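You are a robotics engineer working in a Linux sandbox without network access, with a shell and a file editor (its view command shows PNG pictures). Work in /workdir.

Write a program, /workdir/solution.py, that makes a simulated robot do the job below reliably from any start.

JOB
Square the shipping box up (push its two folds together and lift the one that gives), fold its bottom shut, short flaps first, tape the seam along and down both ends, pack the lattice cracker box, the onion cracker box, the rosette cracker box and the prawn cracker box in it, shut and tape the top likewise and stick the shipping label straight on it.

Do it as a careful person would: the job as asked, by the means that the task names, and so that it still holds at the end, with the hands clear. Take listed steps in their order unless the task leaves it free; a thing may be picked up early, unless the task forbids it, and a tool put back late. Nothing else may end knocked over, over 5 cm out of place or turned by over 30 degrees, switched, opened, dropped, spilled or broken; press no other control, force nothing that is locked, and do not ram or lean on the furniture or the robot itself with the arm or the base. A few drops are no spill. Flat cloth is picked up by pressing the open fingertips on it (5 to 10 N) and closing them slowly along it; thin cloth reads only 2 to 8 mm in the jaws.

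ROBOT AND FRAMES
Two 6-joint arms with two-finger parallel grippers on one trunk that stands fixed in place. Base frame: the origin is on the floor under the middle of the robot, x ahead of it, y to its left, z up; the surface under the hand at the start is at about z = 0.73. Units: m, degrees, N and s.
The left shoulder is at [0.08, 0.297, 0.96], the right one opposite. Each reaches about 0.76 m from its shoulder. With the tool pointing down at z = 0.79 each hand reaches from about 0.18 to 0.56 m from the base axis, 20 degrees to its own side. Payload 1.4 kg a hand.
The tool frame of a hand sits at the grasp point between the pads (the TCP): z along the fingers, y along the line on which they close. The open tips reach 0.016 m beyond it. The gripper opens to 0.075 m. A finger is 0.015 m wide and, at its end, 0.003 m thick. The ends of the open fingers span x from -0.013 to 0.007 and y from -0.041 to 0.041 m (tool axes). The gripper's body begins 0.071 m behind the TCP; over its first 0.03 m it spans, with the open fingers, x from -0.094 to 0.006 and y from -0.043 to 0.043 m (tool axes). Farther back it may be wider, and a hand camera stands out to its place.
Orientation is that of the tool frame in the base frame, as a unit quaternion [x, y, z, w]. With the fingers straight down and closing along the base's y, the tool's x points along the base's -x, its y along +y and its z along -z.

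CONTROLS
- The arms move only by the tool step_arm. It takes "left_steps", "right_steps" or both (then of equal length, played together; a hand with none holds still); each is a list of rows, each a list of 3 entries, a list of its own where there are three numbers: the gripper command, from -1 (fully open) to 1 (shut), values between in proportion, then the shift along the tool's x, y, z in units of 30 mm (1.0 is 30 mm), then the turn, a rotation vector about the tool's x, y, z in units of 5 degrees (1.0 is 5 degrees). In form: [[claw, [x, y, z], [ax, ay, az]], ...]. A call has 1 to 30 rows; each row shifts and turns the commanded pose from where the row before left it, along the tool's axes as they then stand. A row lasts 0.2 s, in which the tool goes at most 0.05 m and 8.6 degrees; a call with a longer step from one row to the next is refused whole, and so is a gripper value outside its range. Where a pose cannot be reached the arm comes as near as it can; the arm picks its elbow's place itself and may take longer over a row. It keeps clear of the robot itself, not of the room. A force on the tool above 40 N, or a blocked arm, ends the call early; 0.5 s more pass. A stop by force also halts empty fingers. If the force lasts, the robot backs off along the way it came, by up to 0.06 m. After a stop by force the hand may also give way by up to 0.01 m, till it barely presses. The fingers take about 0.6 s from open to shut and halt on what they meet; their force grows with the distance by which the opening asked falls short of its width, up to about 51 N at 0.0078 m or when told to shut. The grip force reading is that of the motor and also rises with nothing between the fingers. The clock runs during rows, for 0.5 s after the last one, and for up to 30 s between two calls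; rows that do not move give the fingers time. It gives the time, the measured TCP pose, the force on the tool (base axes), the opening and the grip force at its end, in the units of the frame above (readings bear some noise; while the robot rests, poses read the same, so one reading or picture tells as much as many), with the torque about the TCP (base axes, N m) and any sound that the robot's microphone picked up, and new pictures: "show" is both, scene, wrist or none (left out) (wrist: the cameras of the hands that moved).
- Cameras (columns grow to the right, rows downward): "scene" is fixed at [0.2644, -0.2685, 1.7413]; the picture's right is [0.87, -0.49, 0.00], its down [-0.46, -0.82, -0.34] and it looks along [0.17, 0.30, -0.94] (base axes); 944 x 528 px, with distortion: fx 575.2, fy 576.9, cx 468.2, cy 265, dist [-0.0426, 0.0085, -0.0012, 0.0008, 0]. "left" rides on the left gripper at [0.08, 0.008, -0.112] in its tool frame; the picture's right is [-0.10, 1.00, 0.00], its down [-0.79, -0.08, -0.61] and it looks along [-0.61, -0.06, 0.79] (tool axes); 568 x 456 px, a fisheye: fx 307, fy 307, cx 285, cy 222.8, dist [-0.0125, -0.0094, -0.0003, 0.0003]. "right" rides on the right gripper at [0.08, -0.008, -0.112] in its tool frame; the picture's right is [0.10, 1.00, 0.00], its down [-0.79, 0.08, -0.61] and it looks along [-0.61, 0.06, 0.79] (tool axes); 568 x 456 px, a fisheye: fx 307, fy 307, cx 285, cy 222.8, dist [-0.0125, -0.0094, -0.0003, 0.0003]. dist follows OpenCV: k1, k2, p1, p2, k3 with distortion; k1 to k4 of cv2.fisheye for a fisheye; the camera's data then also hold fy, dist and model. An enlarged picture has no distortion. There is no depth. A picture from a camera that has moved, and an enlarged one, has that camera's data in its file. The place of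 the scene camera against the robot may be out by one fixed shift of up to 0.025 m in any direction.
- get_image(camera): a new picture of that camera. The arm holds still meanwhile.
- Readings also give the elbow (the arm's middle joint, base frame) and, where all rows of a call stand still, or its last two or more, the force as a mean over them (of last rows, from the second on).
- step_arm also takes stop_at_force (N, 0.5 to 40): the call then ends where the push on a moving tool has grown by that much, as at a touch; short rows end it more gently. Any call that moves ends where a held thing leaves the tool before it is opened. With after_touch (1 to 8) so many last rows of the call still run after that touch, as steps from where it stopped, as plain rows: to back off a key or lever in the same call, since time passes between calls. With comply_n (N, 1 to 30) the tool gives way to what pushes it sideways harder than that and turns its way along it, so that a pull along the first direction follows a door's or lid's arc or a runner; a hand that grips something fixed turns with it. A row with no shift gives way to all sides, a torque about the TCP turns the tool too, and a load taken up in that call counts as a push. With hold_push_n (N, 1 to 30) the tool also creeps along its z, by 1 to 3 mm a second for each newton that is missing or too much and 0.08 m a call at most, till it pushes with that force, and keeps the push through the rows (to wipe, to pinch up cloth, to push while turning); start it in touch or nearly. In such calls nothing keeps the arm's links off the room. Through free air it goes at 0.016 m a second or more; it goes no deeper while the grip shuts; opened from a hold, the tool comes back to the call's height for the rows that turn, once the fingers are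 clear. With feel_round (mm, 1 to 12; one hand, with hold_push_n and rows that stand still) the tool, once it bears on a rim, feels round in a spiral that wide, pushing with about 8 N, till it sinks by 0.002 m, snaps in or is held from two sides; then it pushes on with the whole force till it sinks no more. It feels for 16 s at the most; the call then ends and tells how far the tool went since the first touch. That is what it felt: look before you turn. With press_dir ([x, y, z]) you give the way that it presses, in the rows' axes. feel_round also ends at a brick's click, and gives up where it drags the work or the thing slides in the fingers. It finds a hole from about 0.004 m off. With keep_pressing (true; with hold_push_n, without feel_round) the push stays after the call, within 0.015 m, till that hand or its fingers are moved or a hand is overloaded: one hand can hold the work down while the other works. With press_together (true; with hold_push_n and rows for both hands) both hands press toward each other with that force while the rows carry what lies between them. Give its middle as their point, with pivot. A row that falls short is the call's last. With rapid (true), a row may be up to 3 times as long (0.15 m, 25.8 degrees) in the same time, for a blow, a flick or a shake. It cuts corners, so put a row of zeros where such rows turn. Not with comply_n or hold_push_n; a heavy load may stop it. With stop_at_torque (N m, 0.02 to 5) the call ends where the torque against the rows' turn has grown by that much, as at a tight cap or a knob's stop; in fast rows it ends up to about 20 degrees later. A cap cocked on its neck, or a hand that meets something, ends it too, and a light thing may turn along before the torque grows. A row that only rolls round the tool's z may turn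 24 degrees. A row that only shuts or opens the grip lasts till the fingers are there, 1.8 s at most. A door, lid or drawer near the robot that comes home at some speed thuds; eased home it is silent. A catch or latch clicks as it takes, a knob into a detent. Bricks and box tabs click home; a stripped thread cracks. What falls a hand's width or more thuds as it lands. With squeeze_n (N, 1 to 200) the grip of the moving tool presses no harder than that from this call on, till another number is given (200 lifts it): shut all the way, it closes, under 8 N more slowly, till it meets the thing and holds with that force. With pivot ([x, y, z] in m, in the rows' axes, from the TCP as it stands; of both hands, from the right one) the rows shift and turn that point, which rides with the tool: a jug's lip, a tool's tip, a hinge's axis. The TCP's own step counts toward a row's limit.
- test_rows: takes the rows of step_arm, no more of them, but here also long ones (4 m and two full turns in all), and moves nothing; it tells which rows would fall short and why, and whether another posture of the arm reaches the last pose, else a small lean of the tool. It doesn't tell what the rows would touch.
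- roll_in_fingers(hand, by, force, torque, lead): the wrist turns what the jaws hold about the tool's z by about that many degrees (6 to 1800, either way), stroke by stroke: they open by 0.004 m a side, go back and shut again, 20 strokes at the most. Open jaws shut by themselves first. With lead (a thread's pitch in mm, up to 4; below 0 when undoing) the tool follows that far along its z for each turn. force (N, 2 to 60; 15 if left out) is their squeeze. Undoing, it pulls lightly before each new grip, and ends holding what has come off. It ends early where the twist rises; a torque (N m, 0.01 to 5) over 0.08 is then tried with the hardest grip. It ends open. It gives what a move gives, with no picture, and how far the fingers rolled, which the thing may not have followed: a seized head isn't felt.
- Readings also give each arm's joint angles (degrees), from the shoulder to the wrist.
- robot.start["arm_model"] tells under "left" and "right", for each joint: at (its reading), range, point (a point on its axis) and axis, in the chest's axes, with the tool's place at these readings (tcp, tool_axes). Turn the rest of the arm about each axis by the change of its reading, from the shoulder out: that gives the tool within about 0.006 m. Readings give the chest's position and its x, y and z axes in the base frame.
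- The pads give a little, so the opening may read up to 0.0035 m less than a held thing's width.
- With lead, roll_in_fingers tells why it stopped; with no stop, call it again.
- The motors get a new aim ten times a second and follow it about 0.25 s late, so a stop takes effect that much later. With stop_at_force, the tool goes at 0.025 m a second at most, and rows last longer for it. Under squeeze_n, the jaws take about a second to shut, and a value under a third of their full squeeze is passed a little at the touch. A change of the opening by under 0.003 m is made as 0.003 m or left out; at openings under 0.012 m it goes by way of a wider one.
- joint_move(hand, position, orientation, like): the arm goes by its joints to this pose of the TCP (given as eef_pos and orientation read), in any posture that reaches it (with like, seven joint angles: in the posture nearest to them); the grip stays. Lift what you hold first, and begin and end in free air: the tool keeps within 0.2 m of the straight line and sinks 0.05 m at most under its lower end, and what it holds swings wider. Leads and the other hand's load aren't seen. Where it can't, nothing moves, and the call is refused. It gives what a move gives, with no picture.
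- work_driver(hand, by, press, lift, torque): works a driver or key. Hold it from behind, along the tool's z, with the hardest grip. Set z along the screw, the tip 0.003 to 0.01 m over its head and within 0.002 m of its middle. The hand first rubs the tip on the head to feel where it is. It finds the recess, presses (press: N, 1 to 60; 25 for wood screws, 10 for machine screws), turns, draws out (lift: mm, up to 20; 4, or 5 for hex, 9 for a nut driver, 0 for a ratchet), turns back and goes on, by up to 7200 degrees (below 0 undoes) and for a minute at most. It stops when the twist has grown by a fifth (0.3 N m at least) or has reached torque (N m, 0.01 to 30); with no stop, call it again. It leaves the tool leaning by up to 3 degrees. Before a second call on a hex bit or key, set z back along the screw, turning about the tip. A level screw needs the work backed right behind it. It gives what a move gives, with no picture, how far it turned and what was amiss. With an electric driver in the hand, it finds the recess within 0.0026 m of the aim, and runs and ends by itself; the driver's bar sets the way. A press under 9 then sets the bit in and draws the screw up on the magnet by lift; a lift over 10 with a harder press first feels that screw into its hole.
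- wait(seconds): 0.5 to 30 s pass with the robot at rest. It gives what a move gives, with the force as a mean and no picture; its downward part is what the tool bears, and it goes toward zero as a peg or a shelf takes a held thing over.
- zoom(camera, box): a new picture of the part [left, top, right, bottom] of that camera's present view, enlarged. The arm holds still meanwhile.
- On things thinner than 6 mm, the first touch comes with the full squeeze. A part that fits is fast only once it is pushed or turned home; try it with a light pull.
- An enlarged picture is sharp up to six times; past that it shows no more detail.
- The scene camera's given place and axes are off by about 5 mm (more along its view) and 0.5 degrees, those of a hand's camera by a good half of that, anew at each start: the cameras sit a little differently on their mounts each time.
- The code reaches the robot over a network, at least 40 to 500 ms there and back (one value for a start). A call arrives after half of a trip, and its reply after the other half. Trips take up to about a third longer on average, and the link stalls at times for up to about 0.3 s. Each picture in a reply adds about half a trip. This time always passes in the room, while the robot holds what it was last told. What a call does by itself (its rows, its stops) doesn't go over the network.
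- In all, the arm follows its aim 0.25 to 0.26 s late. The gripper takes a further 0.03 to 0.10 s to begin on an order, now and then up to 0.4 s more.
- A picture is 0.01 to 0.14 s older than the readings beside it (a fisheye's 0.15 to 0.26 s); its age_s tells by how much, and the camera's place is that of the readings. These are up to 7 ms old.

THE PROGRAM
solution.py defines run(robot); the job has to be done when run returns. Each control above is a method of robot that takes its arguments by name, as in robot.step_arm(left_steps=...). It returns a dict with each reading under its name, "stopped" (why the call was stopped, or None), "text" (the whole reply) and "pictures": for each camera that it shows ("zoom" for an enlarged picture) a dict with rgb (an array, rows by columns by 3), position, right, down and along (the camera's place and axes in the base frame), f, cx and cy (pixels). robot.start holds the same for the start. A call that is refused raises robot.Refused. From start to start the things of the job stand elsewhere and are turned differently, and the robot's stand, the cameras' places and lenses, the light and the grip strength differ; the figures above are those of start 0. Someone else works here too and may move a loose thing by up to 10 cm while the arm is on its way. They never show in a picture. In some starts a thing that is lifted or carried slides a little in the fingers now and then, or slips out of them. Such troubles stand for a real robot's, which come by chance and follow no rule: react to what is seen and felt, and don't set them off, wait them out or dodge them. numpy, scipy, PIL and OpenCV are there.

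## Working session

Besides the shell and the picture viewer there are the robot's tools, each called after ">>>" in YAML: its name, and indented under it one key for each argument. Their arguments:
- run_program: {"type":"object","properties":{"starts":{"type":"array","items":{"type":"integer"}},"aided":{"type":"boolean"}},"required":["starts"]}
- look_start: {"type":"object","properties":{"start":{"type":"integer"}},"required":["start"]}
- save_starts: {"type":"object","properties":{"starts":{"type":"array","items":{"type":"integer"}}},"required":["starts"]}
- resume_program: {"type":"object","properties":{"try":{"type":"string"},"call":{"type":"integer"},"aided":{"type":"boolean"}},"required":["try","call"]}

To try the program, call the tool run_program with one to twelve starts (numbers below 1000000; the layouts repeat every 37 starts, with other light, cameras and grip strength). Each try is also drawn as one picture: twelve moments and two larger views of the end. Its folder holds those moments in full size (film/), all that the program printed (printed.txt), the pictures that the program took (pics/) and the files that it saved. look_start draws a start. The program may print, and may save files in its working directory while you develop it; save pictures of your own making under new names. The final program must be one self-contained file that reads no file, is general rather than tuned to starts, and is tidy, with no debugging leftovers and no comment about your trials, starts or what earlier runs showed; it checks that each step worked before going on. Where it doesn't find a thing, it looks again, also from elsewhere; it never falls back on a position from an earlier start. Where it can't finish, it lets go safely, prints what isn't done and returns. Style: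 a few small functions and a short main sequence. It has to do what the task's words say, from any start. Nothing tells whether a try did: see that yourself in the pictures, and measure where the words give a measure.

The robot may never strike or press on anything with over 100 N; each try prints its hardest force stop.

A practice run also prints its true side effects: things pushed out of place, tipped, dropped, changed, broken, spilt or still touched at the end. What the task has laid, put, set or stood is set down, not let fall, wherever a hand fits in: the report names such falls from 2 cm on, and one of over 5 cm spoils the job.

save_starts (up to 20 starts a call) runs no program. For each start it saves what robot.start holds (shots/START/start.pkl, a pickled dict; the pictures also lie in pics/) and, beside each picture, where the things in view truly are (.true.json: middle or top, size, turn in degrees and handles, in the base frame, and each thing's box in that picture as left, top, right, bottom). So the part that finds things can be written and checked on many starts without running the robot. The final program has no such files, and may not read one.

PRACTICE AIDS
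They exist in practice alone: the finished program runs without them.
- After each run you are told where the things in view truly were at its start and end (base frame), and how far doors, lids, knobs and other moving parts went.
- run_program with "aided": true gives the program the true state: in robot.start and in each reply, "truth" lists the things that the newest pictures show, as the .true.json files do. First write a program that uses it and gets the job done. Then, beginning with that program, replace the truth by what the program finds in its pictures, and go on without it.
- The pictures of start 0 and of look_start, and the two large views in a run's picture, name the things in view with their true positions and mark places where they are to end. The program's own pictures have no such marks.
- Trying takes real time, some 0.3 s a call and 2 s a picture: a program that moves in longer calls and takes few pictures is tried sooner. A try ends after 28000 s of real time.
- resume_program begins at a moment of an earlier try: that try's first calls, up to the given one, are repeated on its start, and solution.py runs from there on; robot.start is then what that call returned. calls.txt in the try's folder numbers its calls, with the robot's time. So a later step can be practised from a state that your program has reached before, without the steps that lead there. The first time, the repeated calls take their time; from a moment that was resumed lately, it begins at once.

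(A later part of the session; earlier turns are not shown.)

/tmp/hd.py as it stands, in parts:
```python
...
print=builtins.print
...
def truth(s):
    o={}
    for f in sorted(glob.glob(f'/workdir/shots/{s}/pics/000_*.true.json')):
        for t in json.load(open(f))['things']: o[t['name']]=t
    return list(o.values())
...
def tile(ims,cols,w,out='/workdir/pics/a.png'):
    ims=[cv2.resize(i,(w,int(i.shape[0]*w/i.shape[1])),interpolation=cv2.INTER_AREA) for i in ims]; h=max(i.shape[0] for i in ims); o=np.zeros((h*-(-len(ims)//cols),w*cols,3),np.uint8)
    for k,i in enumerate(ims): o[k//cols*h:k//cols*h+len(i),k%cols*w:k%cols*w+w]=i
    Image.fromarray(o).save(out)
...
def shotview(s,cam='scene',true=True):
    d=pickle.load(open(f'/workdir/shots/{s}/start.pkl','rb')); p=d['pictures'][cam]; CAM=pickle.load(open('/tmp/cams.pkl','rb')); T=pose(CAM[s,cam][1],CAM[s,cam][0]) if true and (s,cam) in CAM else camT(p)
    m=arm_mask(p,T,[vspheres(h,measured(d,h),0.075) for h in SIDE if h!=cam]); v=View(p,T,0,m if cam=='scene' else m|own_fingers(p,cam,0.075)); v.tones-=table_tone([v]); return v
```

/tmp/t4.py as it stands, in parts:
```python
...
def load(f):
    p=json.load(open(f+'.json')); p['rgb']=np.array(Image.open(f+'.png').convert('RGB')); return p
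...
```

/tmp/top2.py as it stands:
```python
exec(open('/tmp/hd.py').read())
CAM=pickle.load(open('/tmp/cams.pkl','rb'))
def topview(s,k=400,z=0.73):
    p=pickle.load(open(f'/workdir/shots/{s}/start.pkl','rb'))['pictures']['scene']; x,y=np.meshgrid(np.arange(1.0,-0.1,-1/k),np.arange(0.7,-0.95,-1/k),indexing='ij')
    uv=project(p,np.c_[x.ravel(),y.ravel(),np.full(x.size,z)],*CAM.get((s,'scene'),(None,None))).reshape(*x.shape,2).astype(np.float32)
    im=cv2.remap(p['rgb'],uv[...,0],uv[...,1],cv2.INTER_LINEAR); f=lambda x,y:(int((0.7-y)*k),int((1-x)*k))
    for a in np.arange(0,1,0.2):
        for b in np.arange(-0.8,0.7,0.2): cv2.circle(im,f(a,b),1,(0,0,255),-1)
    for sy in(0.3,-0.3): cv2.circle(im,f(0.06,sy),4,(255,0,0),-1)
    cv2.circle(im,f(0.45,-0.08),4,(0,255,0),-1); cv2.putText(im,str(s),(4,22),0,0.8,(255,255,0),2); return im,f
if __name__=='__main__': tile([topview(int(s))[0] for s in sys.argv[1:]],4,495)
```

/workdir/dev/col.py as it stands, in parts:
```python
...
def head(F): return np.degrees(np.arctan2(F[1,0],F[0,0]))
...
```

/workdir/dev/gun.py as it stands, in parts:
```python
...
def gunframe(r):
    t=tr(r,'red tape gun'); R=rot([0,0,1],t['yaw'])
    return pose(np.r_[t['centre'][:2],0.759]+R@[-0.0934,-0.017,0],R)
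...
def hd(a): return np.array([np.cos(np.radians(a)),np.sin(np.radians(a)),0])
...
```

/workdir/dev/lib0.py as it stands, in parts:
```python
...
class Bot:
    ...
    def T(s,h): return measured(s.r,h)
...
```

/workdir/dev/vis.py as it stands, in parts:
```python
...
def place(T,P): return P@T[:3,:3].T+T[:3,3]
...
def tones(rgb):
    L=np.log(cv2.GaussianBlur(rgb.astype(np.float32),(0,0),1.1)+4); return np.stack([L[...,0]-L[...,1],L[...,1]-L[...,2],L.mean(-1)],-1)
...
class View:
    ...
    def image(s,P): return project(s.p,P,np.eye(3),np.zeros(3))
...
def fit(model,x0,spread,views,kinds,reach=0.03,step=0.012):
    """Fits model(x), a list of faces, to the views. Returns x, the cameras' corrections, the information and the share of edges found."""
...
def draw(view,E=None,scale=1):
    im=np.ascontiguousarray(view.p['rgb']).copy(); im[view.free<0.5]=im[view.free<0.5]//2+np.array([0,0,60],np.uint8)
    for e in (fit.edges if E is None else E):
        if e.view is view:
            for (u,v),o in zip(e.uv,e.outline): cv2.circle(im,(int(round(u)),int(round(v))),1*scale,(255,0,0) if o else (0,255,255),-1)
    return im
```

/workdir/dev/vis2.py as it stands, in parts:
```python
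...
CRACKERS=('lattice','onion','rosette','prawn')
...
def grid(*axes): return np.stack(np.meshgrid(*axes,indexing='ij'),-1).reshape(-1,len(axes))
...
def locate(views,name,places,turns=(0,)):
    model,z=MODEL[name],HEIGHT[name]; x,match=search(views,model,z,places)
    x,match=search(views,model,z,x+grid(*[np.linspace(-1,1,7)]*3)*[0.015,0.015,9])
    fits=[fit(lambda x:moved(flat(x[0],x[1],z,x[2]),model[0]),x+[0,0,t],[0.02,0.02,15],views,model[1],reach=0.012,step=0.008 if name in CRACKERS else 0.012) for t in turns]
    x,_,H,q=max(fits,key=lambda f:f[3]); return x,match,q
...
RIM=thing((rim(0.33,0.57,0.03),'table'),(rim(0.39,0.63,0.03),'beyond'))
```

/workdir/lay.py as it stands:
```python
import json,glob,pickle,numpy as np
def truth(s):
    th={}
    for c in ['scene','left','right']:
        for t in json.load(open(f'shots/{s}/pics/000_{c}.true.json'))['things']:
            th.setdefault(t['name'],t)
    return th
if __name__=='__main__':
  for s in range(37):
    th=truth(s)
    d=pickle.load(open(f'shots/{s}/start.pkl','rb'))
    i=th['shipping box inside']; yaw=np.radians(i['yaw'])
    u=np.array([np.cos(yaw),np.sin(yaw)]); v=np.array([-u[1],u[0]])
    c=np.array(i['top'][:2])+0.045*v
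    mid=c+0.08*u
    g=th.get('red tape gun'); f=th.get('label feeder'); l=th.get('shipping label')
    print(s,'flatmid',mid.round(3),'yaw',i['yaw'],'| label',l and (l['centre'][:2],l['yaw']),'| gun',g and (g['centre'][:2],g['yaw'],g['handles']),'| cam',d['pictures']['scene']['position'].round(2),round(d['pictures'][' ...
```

```bash
cd /workdir; cat > /tmp/c9.py <<'E'
exec(open('/tmp/hd.py').read()); import time
ROOM=pickle.load(open('/tmp/room.pkl','rb')); OUT={}; ims=[]
for s in range(37):
    v=shotview(s); t0=time.time(); TR={t['name']:t for t in truth(s)}; o=f'{s}:'; L={}; E=[]
    i=TR['shipping box inside']; c=np.array(i['top'][:2])+(0.08*hd(i['yaw'])+0.045*hd(i['yaw']+90))[:2]
    want=dict({n:np.r_[TR[n+' cracker box']['centre'][:2],TR[n+' cracker box']['yaw']] for n in CRACKERS},flat=np.r_[c,i['yaw']],label=np.r_[TR['shipping label']['centre'][:2],TR['shipping label']['yaw']+90])
    if 'red tape gun' in TR: G=gunframe(dict(truth=truth(s))); want['gun']=np.r_[G[:2,3],head(G)]
    for n,G,turns in [(n,grid(np.arange(0.15,0.8,0.012),np.arange(-0.25,0.5,0.012),np.arange(0,180,20)),(0,180)) for n in CRACKERS]+[('flat',grid(np.arange(0.2,0.7,0.02),np.arange(-0.45,0.2,0.02),np.arange(-170,10,10)),(0,)),('label',grid(np.arange(0.3,0.9,0.012),np.arange(-0.35,0.5,0.012),np.arange(-90,60,15)),(0,)),('gun',grid(np.arange(-0.1,0.75,0.015),np.arange(-0.85,-0.2,0.015),np.arange(-100,60,8)),(0,))]:
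        x,m,q=locate([v],n,G,turns); L[n]=x; E+=fit.edges
        if n in want:
            d=x-want[n]; d[2]=(d[2]+90)%180-90; o+=f' {n[:2]} {np.hypot(*d[:2])*1000:.0f}/{d[2]:.0f}({m:.1f},{q:.1f})'
        else: o+=f' gun {x.round(2)}({m:.1f},{q:.1f})'
    print(o); OUT[s]=dict(L,**want,table=ROOM[s][0][:3],leaflet=ROOM[s][1]); ims.append(draw(v,E,2))
print(time.time()-t0)
pickle.dump(OUT,open('/tmp/layouts.pkl','wb')); pickle.dump(ims,open('/tmp/ims.pkl','wb'))
E
timeout 550 python3 /tmp/c9.py
```

```text
0: la 316/-23(0.0,0.0) on 2/0(0.5,0.9) ro 3/2(0.8,0.8) pr 477/15(0.0,0.0) fl 2/-0(0.8,0.9) la 3/0(0.2,0.6) gun [  0.3   -0.48 -26.37](0.0,0.3)
1: la 4/-1(0.5,0.8) on 667/16(0.0,0.0) ro 13/-6(0.2,0.7) pr 29/86(0.1,0.6) fl 1/-0(0.5,0.8) la 250/-1(0.0,0.5) gun [ 0.34 -0.46 19.59](0.7,0.9)
2: la 15/-1(0.2,0.7) on 2/0(0.0,0.4) ro 539/-54(0.0,0.0) pr 23/1(0.3,0.6) fl 4/-0(0.8,0.9) la 372/73(0.0,0.2) gun [ 0.44 -0.52 11.56](0.7,0.9)
3: la 33/-72(0.0,0.5) on 1/0(0.4,0.9) ro 20/86(0.5,0.6) pr 1/-0(0.2,0.8) fl 2/-0(0.9,0.9) la 1/-0(0.2,0.7) gun [ 0.48 -0.48  0.27](0.6,0.9)
4: la 2/-2(0.2,0.8) on 6/0(0.3,0.6) ro 3/-1(0.6,0.8) pr 39/33(0.3,0.3) fl 1/0(0.8,0.9) la 375/-1(0.1,0.4) gun [  -0.12   -0.86 -109.  ](0.0,0.0)
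5: la 36/41(0.0,0.2) on 2/-1(0.3,0.8) ro 33/-3(0.4,0.7) pr 0/1(0.3,0.8) fl 2/-0(0.9,0.9) la 472/82(0.2,0.2) gun [ 0.56 -0.52 11.  ](0.7,0.9)
6: la 5/0(0.3,0.6) on 425/-65(0.0,0.0) ro 3/-0(0.7,0.8) pr 17/6(0.4,0.7) fl 149/-46(0.2,0.2) la 496/-18(0.3,0.0) gun [  0.19  -0.35 -18.  ](0.0,0.0)
7: la 15/1(0.5,0.8) on 1/0(0.8,0.9) ro 17/76(0.1,0.4) pr 1/0(0.5,0.9) fl 2/1(0.7,0.9) la 2/1(0.3,0.6) gun [   0.5    -0.43 -109.1 ](0.1,0.4)
8: la 7/2(0.5,0.6) on 4/-3(0.3,0.5) ro 1/-1(0.3,0.8) pr 9/17(0.4,0.4) fl 1/-0(0.7,0.9) la 2/1(0.1,0.6) gun [ 0.55 -0.6  33.44](0.5,0.8)
9: la 455/-40(0.0,0.0) on 20/-0(0.7,0.8) ro 3/0(0.6,0.8) pr 3/-1(0.4,0.8) fl 1/0(0.4,0.9) la 505/-15(0.2,0.0) gu 22/-7(0.2,0.8)
10: la 263/-75(0.0,0.0) on 2/-1(0.8,0.9) ro 462/50(0.0,0.0) pr 354/39(0.0,0.0) fl 3/0(0.8,0.9) la 3/1(0.1,0.6) gun [ 0.36 -0.57 46.25](0.1,0.6)
11: la 14/-0(0.4,0.7) on 5/6(0.1,0.6) ro 2/2(0.3,0.7) pr 40/-69(0.4,0.4) fl 1/0(0.7,0.9) la 5/1(0.1,0.6) gun [  -0.12   -0.86 -109.  ](0.0,0.0)
12: la 2/-2(0.4,0.8) on 3/-1(0.6,0.7) ro 14/-0(0.5,0.7) pr 23/89(0.2,0.5) fl 0/0(0.7,0.9) la 1/1(0.2,0.6) gun [ 0.47 -0.45 34.19](0.5,0.8)
13: la 59/78(0.2,0.4) on 3/1(0.7,0.8) ro 496/16(0.0,0.0) pr 4/1(0.6,0.7) fl 1/-0(0.8,0.9) la 4/1(0.1,0.6) gun [  -0.12   -0.86 -109.  ](0.0,0.0)
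14: la 4/1(0.7,0.8) on 2/-0(0.7,0.8) ro 2/1(0.6,0.8) pr 3/0(0.5,0.9) fl 0/-1(0.9,0.9) la 2/1(0.2,0.7) gun [ 0.46 -0.52 15.59](0.2,0.7)
15: la 16/-0(0.4,0.7) on 4/-0(0.4,0.6) ro 17/1(0.6,0.8) pr 5/1(0.5,0.7) fl 2/0(0.8,0.9) la 3/-1(0.1,0.7) gun [ 0.42 -0.38  4.28](0.6,0.8)
16: la 2/0(0.4,0.8) on 19/-1(0.6,0.6) ro 10/-1(0.3,0.7) pr 15/-25(0.0,0.2) fl 3/0(0.6,0.9) la 5/1(0.2,0.6) gun [ 0.45 -0.47  2.15](0.5,0.9)
17: la 431/-75(0.0,0.0) on 76/-24(0.1,0.2) ro 2/-3(0.2,0.7) pr 318/72(0.0,0.0) fl 3/0(0.3,0.9) la 550/6(0.1,0.0) gun [ 0.44 -0.52 11.92](0.7,0.9)
18: la 2/0(0.3,0.6) on 16/-1(0.7,0.7) ro 2/1(0.4,0.8) pr 18/5(0.4,0.7) fl 2/-1(0.7,0.9) la 1/1(0.0,0.5) gu 14/4(0.1,0.6)
19: la 258/-1(0.0,0.0) on 2/-0(0.5,0.8) ro 24/7(0.1,0.6) pr 424/-63(0.0,0.0) fl 1/-0(0.9,0.9) la 14/71(0.1,0.2) gun [  0.3   -0.53 -72.99](0.0,0.5)
20: la 44/85(0.4,0.5) on 2/1(0.5,0.8) ro 493/58(0.0,0.0) pr 34/-88(0.3,0.4) fl 1/-0(0.9,0.9) la 2/1(0.1,0.6) gun [  -0.12   -0.86 -109.  ](0.0,0.0)
21: la 511/-41(0.0,0.0) on 19/1(0.7,0.7) ro 3/1(0.5,0.8) pr 4/1(0.4,0.8) fl 2/-0(0.4,0.9) la 668/56(0.0,0.2) gun [ -0.01  -0.51 -19.08](0.4,0.8)
22: la 396/62(0.0,0.0) on 3/0(0.8,0.9) ro 2/-0(0.7,0.9) pr 2/55(0.4,0.5) fl 2/-0(0.6,0.9) la 622/31(0.2,0.2) gu 79/36(0.2,0.6)
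23: la 418/-37(0.0,0.0) on 3/-0(0.7,0.8) ro 557/-37(0.0,0.0) pr 17/1(0.4,0.7) fl 41/28(0.4,0.2) la 204/11(0.0,0.3) gun [ 0.1  -0.49 -8.18](0.0,0.2)
24: la 3/-3(0.4,0.8) on 28/81(0.0,0.4) ro 1/-1(0.7,0.9) pr 5/-3(0.4,0.7) fl 0/0(0.9,0.9) la 42/78(0.4,0.2) gun [  0.34  -0.46 -36.86](0.1,0.2)
25: la 4/0(0.4,0.8) on 708/-73(0.0,0.0) ro 2/0(0.6,0.8) pr 47/60(0.1,0.5) fl 4/0(0.8,0.9) la 512/-35(0.0,0.4) gun [ 0.6  -0.48  9.6 ](0.8,0.9)
26: la 6/0(0.2,0.8) on 5/1(0.7,0.8) ro 3/0(0.5,0.8) pr 6/5(0.3,0.7) fl 2/0(0.6,0.9) la 3/1(0.1,0.6) gun [ 0.39 -0.52 13.61](0.6,0.8)
27: la 32/88(0.3,0.5) on 17/-0(0.5,0.6) ro 3/-0(0.5,0.8) pr 4/0(0.4,0.8) fl 2/-0(0.7,0.9) la 4/2(0.1,0.6) gun [ 0.47 -0.5  14.44](0.4,0.9)
28: la 594/-90(0.0,0.0) on 1/0(0.6,0.8) ro 729/84(0.0,0.0) pr 15/-1(0.1,0.8) fl 3/-1(0.8,0.9) la 486/-45(0.1,0.2) gu 230/10(0.0,0.4)
29: la 1/-1(0.3,0.6) on 10/-18(0.0,0.5) ro 1/0(0.5,0.9) pr 10/-2(0.4,0.5) fl 3/0(0.9,0.9) la 3/1(0.2,0.5) gun [ 0.59 -0.53 33.73](0.5,0.8)
30: la 11/-17(0.0,0.4) on 1/-0(0.8,0.7) ro 2/1(0.7,0.8) pr 41/86(0.3,0.5) fl 1/-1(0.9,0.9) la 3/0(0.1,0.6) gun [ 0.45 -0.54 28.45](0.5,0.8)
31: la 2/-0(0.6,0.8) on 2/-1(0.6,0.9) ro 5/1(0.2,0.7) pr 11/-11(0.2,0.6) fl 106/40(0.1,0.3) la 568/-42(0.0,0.0) gun [  0.07  -0.49 -67.71](0.1,0.0)
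32: la 27/61(0.4,0.4) on 3/3(0.0,0.6) ro 15/-0(0.5,0.7) pr 5/0(0.6,0.9) fl 1/-0(0.8,0.9) la 2/1(0.1,0.6) gun [ 0.43 -0.52 41.82](0.4,0.7)
33: la 1/0(0.6,0.9) on 3/1(0.8,0.9) ro 2/0(0.6,0.8) pr 30/-53(0.0,0.4) fl 1/0(0.9,0.9) la 2/1(0.2,0.8) gun [ 0.5  -0.44 18.31](0.5,0.8)
34: la 375/12(0.0,0.0) on 21/1(0.4,0.8) ro 497/-70(0.0,0.0) pr 2/1(0.5,0.7) fl 2/-1(0.6,0.9) la 441/-81(0.0,0.3) gu 76/-7(0.0,0.1)
35: la 23/43(0.3,0.3) on 4/2(0.3,0.7) ro 2/3(0.5,0.8) pr 52/-82(0.4,0.4) fl 1/0(0.8,0.9) la 3/1(0.1,0.6) gun [ 0.49 -0.5   4.4 ](0.2,0.7)
36: la 469/42(0.0,0.0) on 3/1(0.7,0.8) ro 599/69(0.0,0.0) pr 4/1(0.4,0.7) fl 3/1(0.7,0.7) la 419/48(0.0,0.0) gun [ 0.09 -0.54 10.97](0.1,0.2)
2.689286231994629
```

```bash
cd /workdir
python3 /tmp/top2.py 6 9 18 21 22 28 31 36; python3 lay.py | sed 's/.*cam/cam/' | awk '{printf "%s | ", $0} NR%2==0{print ""}' | tr -s ' '
```

```text
cam [ 0.26 -0.27 1.74] 575 L [0.31 0.25 1.03] R [ 0.27 -0.02 0.95] | cam [0.24 0.02 1.81] 515 L [0.31 0.24 1.01] R [ 0.27 -0.01 0.95] | 
cam [0.34 0.14 1.8 ] 440 L [0.28 0.18 0.99] R [ 0.27 -0.04 0.98] | cam [ 0.19 -0.19 1.72] 577 L [0.35 0.31 0.97] R [ 0.27 -0.01 0.95] | 
cam [ 0.23 -0.21 2.09] 675 L [0.38 0.33 0.95] R [ 0.27 -0.05 1. ] | cam [0.4 0.26 1.77] 423 L [0.34 0.2 0.95] R [ 0.26 -0.08 1. ] | 
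cam [-0.2 -0.2 2.09] 675 L [0.27 0.03 0.95] R [ 0.34 -0.3 0.98] | cam [ 0.23 -0.22 1.74] 586 L [0.28 0.28 1.02] R [ 0.27 -0.05 0.95] | 
cam [ 0.28 -0.2 1.74] 610 L [0.35 0.18 0.95] R [ 0.32 -0.1 0.95] | cam [0.26 0.2 2.15] 675 L [0.31 0.12 0.99] R [ 0.29 -0.16 0.97] | 
cam [ 0.19 -0.36 1.74] 533 L [0.29 0.17 1.02] R [ 0.27 -0.06 0.97] | cam [ 0.14 -0.36 2.08] 675 L [0.3 0.16 1.02] R [ 0.31 -0.12 0.98] | 
cam [ 0.25 -0.17 1.79] 642 L [0.35 0.19 0.95] R [ 0.26 -0.08 1. ] | cam [ 0.12 -0.35 2.08] 675 L [0.31 0.24 0.95] R [ 0.32 -0.08 0.95] | 
cam [ 0.35 -0.26 1.78] 526 L [0.38 0.32 0.95] R [ 0.27 -0.04 0.97] | cam [0.31 0. 1.83] 531 L [0.3 0.26 0.97] R [ 0.27 -0.01 0.95] | 
cam [ 0.08 -0.27 2.1 ] 675 L [0.32 0.23 0.97] R [ 0.27 -0.04 0.99] | cam [0.05 0.2 2.07] 674 L [0.33 0.22 1. ] R [ 0.32 -0.1 0.98] | 
cam [0.24 0.12 1.79] 507 L [0.26 0.46 0.98] R [ 0.37 -0.19 0.95] | cam [ 0.24 -0.31 1.73] 501 L [0.29 0.17 1.01] R [ 0.27 -0.05 0.95] | 
cam [ 0.12 -0.3 2.08] 675 L [0.32 0.23 0.98] R [ 0.27 -0.02 0.95] | cam [0.07 0.07 2.22] 675 L [0.29 0.42 0.94] R [ 0.33 -0.22 1. ] | 
cam [0.07 0.2 2.09] 675 L [0.35 0.18 0.95] R [ 0.35 -0.18 0.95] | cam [0.18 0.24 2.16] 675 L [0.28 0.43 0.94] R [ 0.35 -0.17 0.95] | 
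cam [ 0.29 -0.8 1.43] 598 L [0.31 0.25 0.98] R [ 0.27 -0.04 0.95] | cam [0.33 0.06 1.8 ] 604 L [0.37 0.25 0.95] R [ 0.27 -0.04 0.95] | 
cam [ 0.28 -0.11 1.79] 643 L [0.36 0.25 0.95] R [ 0.32 -0.1 0.95] | cam [ 0.09 -0.35 2.08] 675 L [0.28 0.27 1.01] R [ 0.27 -0.05 0.95] | 
cam [0.59 0.18 1.82] 458 L [0.29 0.43 0.96] R [ 0.35 -0.27 0.95] | cam [ 0.38 -0.21 1.78] 617 L [0.3 0.14 0.99] R [ 0.33 -0.08 0.95] | 
cam [ 0.28 -0.19 1.74] 628 L [0.32 0.24 0.95] R [ 0.27 -0.02 0.95] | cam [-0.19 -0.48 1.5 ] 510 L [0.31 0.14 0.99] R [ 0.37 -0.22 0.95] | 
cam [ 0.29 -0.19 1.77] 611 L [0.34 0.26 1. ] R [ 0.27 -0.05 0.95] | cam [ 0.34 -0.11 1.76] 520 L [0.37 0.31 0.95] R [ 0.27 -0.03 0.99] | 
cam [0.3 0.23 2.12] 668 L [0.31 0.1 0.95] R [ 0.33 -0.21 0.99] | cam [ 0.32 -0.23 1.75] 590 L [0.3 0.14 1.01] R [ 0.32 -0.1 0.95] | 
cam [0.28 0.18 1.81] 488 L [0.27 0.45 0.95] R [ 0.38 -0.22 0.95] | 
```

View /workdir/pics/a.png

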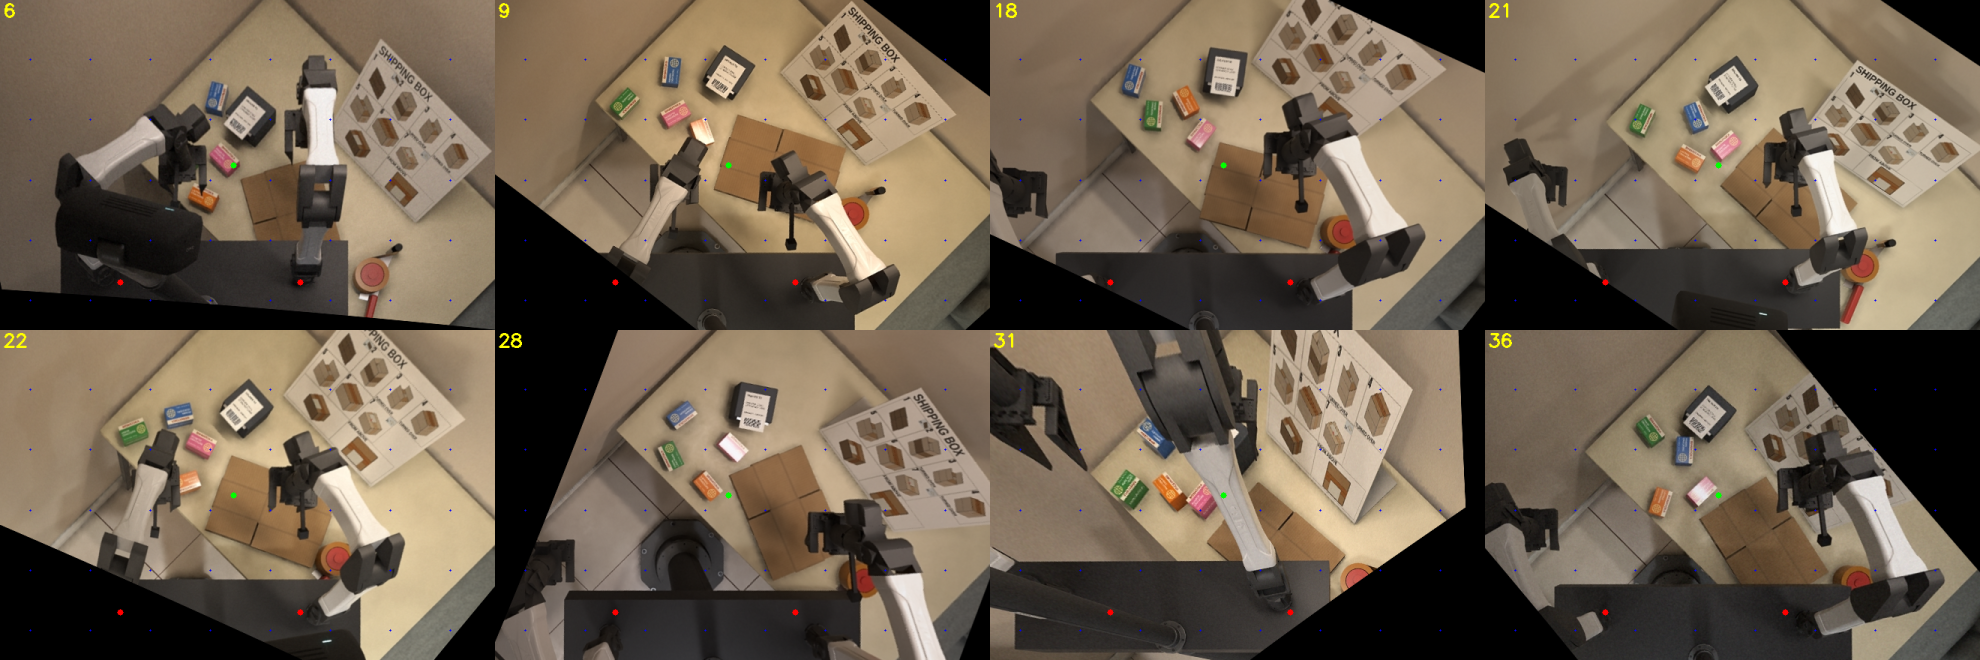

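```bash
cd /workdir; cat > /tmp/t3.py <<'E'
exec(open('/tmp/hd.py').read())
ims=[]; L=pickle.load(open('/tmp/layouts.pkl','rb'))
def crop(v,P,r):
    uv=v.image(place(np.linalg.inv(v.T),np.array([P])))[0]; k=r*v.p['f']/np.linalg.norm(P-v.T[:3,3]); M=np.array([[120/k,0,120-uv[0]*120/k],[0,120/k,120-uv[1]*120/k]])
    a,b,l=np.moveaxis(v.tones,-1,0); T=(np.clip(np.stack([0.5+a*2,0.5+b*2,0.8+l*0.5],-1),0,1)*255).astype(np.uint8)
    return np.vstack([cv2.warpAffine(i,M,(240,240),flags=cv2.INTER_CUBIC) for i in(v.p['rgb'],T)])
for s,cam,n,z,r in((9,'scene','onion',.76,.07),(21,'scene','prawn',.76,.07),(18,'scene','lattice',.76,.07),(14,'left','rosette',.76,.09),(14,'scene','label',.8,.1),(9,'scene','label',.8,.1),(26,'left','label',.8,.12),(25,'scene','gun',.76,.26)):
    ims.append(crop(shotview(s,cam),np.r_[L[s][n][:2],z],r))
tile(ims,8,240)
v=shotview(14); 
for n,P in(('label',[*L[14]['label'][:2],0.805]),):
    u,w=v.image(place(np.linalg.inv(v.T),np.array([P])))[0].astype(int); print(np.percentile(v.tones[w-15:w+15,u-15:u+15].reshape(-1,3),[10,50,90],0))
E
python3 /tmp/t3.py
```

```text
[[-0.0326 -0.1354 -0.3292]
 [-0.0226 -0.114  -0.0203]
 [-0.0135 -0.1039  0.0498]]
```

View /workdir/pics/a.png

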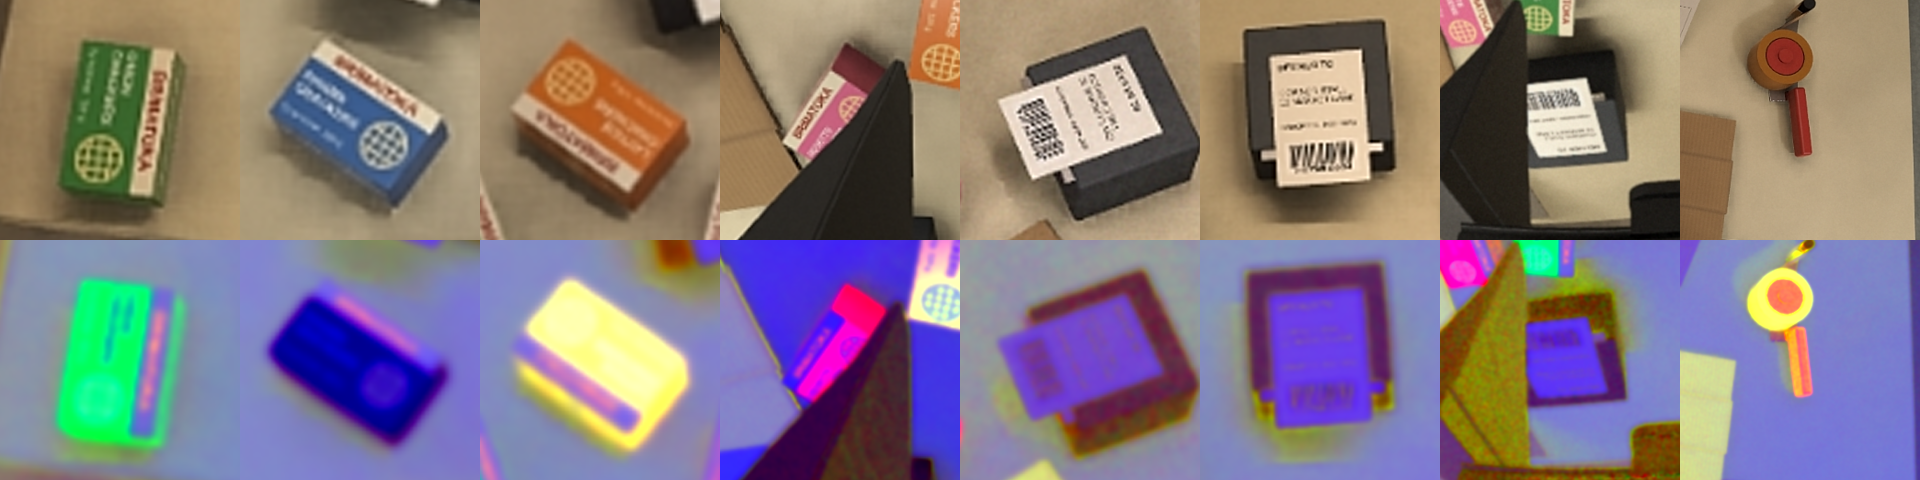

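```bash
cd /workdir; cat /tmp/c5.py; cat dev/mk.sh; python3 - <<'E'
import pickle
d=pickle.load(open('/workdir/shots/3/start.pkl','rb')); print([k for k in d]); print({k:(v if k!='rgb' else v.shape) for k,v in d['pictures']['left'].items()})
E
grep -h "STOPPED\|SHORT" runs/*/log.txt | cut -c1-170 | sed 's/[0-9.]\+/N/g' | sort | uniq -c | sort -rn | head -20; cat runs/084_start3/printed.txt | head -20; ls runs/084_start3
```

```text
exec(open('/tmp/hd.py').read()); import time
def cracker():
    q=brick([0.0425,0.027,0.019]); q[4]=[[0,-0.0065,0.019],[0.0425,0,0],[0,0.0205,0]]
    return np.vstack([q,[[[0,0.0205,0.019],[0.0425,0,0],[0,0.0065,0]]]])
def scene_model(s):
    T={t['name']:t for t in truth(s)}; Q=[];K=[]
    t=T['shipping box inside']; F=bframe(t['top'],t['yaw'],0.7365)@pose([0.08,0.045,0],np.eye(3))
    Q.append(moved(F@pose([0,0,0],np.array([[1,0,0],[0,0,1],[0,1,0]]).T),carton(2.0)[:]*1)); K+=['card']*12
    for n,t in T.items():
        if 'cracker' in n: Q.append(moved(bframe(t['centre'],t['yaw'],0.749),cracker())); K+=[n.split()[0]]*6+[None]
    return np.vstack(Q),K
def table_tone(ps):
    F=np.concatenate([tones(p['rgb'])[:200:4,100:-100:4].reshape(-1,3) for p in ps]); F=F[(F[:,2]>4.6)&(F[:,1]-F[:,0]>0.07)&(F[:,0]>-0.05)&(F[:,0]<0.2)&(F[:,1]<0.33)]; return np.median(F,0)
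OUT=[]; ims=[]
for s in map(int,sys.argv[1:]):
  d=f'/workdir/runs/084_start{s}'; D=pickle.load(open(d+'/cal.pkl','rb'))[1:]; Q,K=scene_model(s)
  for h in SIDE:
    ps=[loadpic(f) for f in sorted(glob.glob(f'{d}/pics/*_{h}.png'))[1:]]; rs=[x for c,x,r in D if c==h]; assert len(ps)==len(rs); t0=table_tone(ps); last=np.zeros(6)
    for k,(p,x) in enumerate(zip(ps,rs)):
        v=View(p,camT(p),t0,own_fingers(p,h,0.075)); v.spread=np.r_[[3.]*3,[0.012]*3]; t=time.time()
        _,c,H,q=fit(lambda x:Q,[],[],[v],K,reach=0.04); sd=np.sqrt(np.diag(np.linalg.inv(H))); T=measured(x,h)
        e=(nudged(v.T,c)@np.linalg.inv(v.T)@T)[:3,3]-T[:3,3]; OUT.append((s,h,joints(x,h),v.T,c,H,q,x['cmd']))
        if 0: print(h[0],k,'q%.2f'%q,(c[:3]@T[:3,:3]).round(1),(e*1000).round().astype(int),'sd %.1f %.0f'%(sd[:3].max(),sd[3:].max()*1000),'%.1fs'%(time.time()-t),end=' | ' if k%2==0 else '\n')
        if s==3 and k in(0,2,5,8,11,14): ims.append(draw(v))
pickle.dump(OUT,open('/tmp/cal_out.pkl','wb')); tile(ims,4,480)
#!/bin/bash
# usage: mk.sh lib exp
cd /workdir; cat "$@" > solution.py; python3 -c "import ast;ast.parse(open('solution.py').read())"
['stopped', 'text', 'time', 'left_eef_pos', 'left_orientation', 'left_contact_force', 'left_ft_torque', 'left_grip_width', 'left_finger_force', 'left_joint angles', 'left_elbow', 'right_eef_pos', 'right_orientation', 'right_contact_force', 'right_ft_torque', 'right_grip_width', 'right_finger_force', 'right_joint angles', 'right_elbow', 'chest position', 'chest axes', 'pictures', 'arm_model']
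{'position': array([0.2734, 0.318 , 1.0767]), 'right': array([1.091e-01, 9.941e-01, 7.000e-04]), 'down': array([ 0.7846, -0.0866,  0.614 ]), 'along': array([ 0.6103, -0.0664, -0.7894]), 'f': 307.0, 'cx': 285.0, 'cy': 222.8, 'fy': 307.0, 'dist': array([-0.0125, -0.0094, -0.0003,  0.0003]), 'model': 'fisheye', 'age_s': 0.171, 'rgb': (456, 568, 3)}
     11 STOPPED stopped in row N (left hand): the arm was blocked; the commanded pose is now the measured one
      8 SHORT ['right hand out of reach, approached as far as the arm can: row N (row N: joint N at its end (N is at the shoulder); short by N m and N degrees)']
      7 SHORT ['right hand out of reach, approached as far as the arm can: row N (row N: the arm would meet the other arm; short by N m and N degrees)']
      6 STOPPED stopped in row N (left hand): the arm was blocked (hand on something outside); the commanded pose is now the measured one
      6 STOPPED stopped in row N (left hand): the arm was blocked (forearm on something outside); the commanded pose is now the measured one
      4 STOPPED stopped in row N (right hand): the held thing left the tool; the commanded pose is now the measured one
      3 STOPPED stopped in row N (right hand): the force on the tool passed its limit at N N (the readings are from after the stop); the commanded pose is now the measured one
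      2 STOPPED stopped in row N (left hand): the held thing left the tool; the commanded pose is now the measured one
      2 STOPPED stopped in row N (left hand): the force on the tool passed its limit at N N (the readings are from after the stop); the commanded pose is now the measured one
      1 STOPPED stopped in row N (left hand): the arm was blocked (arm near the robot's body); the commanded pose is now the measured one
      1 SHORT ['left hand out of reach, approached as far as the arm can: row N (row N: the arm would meet the other arm; short by N m and N degrees)']
      1 SHORT ["right hand out of reach, approached as far as the arm can: row N (row N: the arm would meet the robot's body; short by N m and N degrees)"]
      1 N,N>[ N -N  N]; N,N>[ N -N  N]; N,N>[ N -N  N]; N,N>[ N -N  N]; N,N>[ N -N  N]; N,N>[ N -N  N]; N,N>[N   N  N]; N,-N>[N   N -N];
      1 -N,N>[-N -N -N]snap; -N,N>[-N -N -N]; -N,N>[-N -N -N]; STOPPED stopped in row N (left hand): the force on the tool passed its limit at N N (the readings a
      1 -N,N>[-N -N   N]; -N,N>[-N   N  N]; -N,N>[-N  N   N]; -N,N>[-N  N   N]; -N,N>[-N   N   -N]; -N,-N>[-N   N   -N]; -N,-N>[-N   N   -N];
cal.pkl
calls.txt
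cmds.pkl
film
film.png
log.txt
pics
printed.txt
solution.py
```

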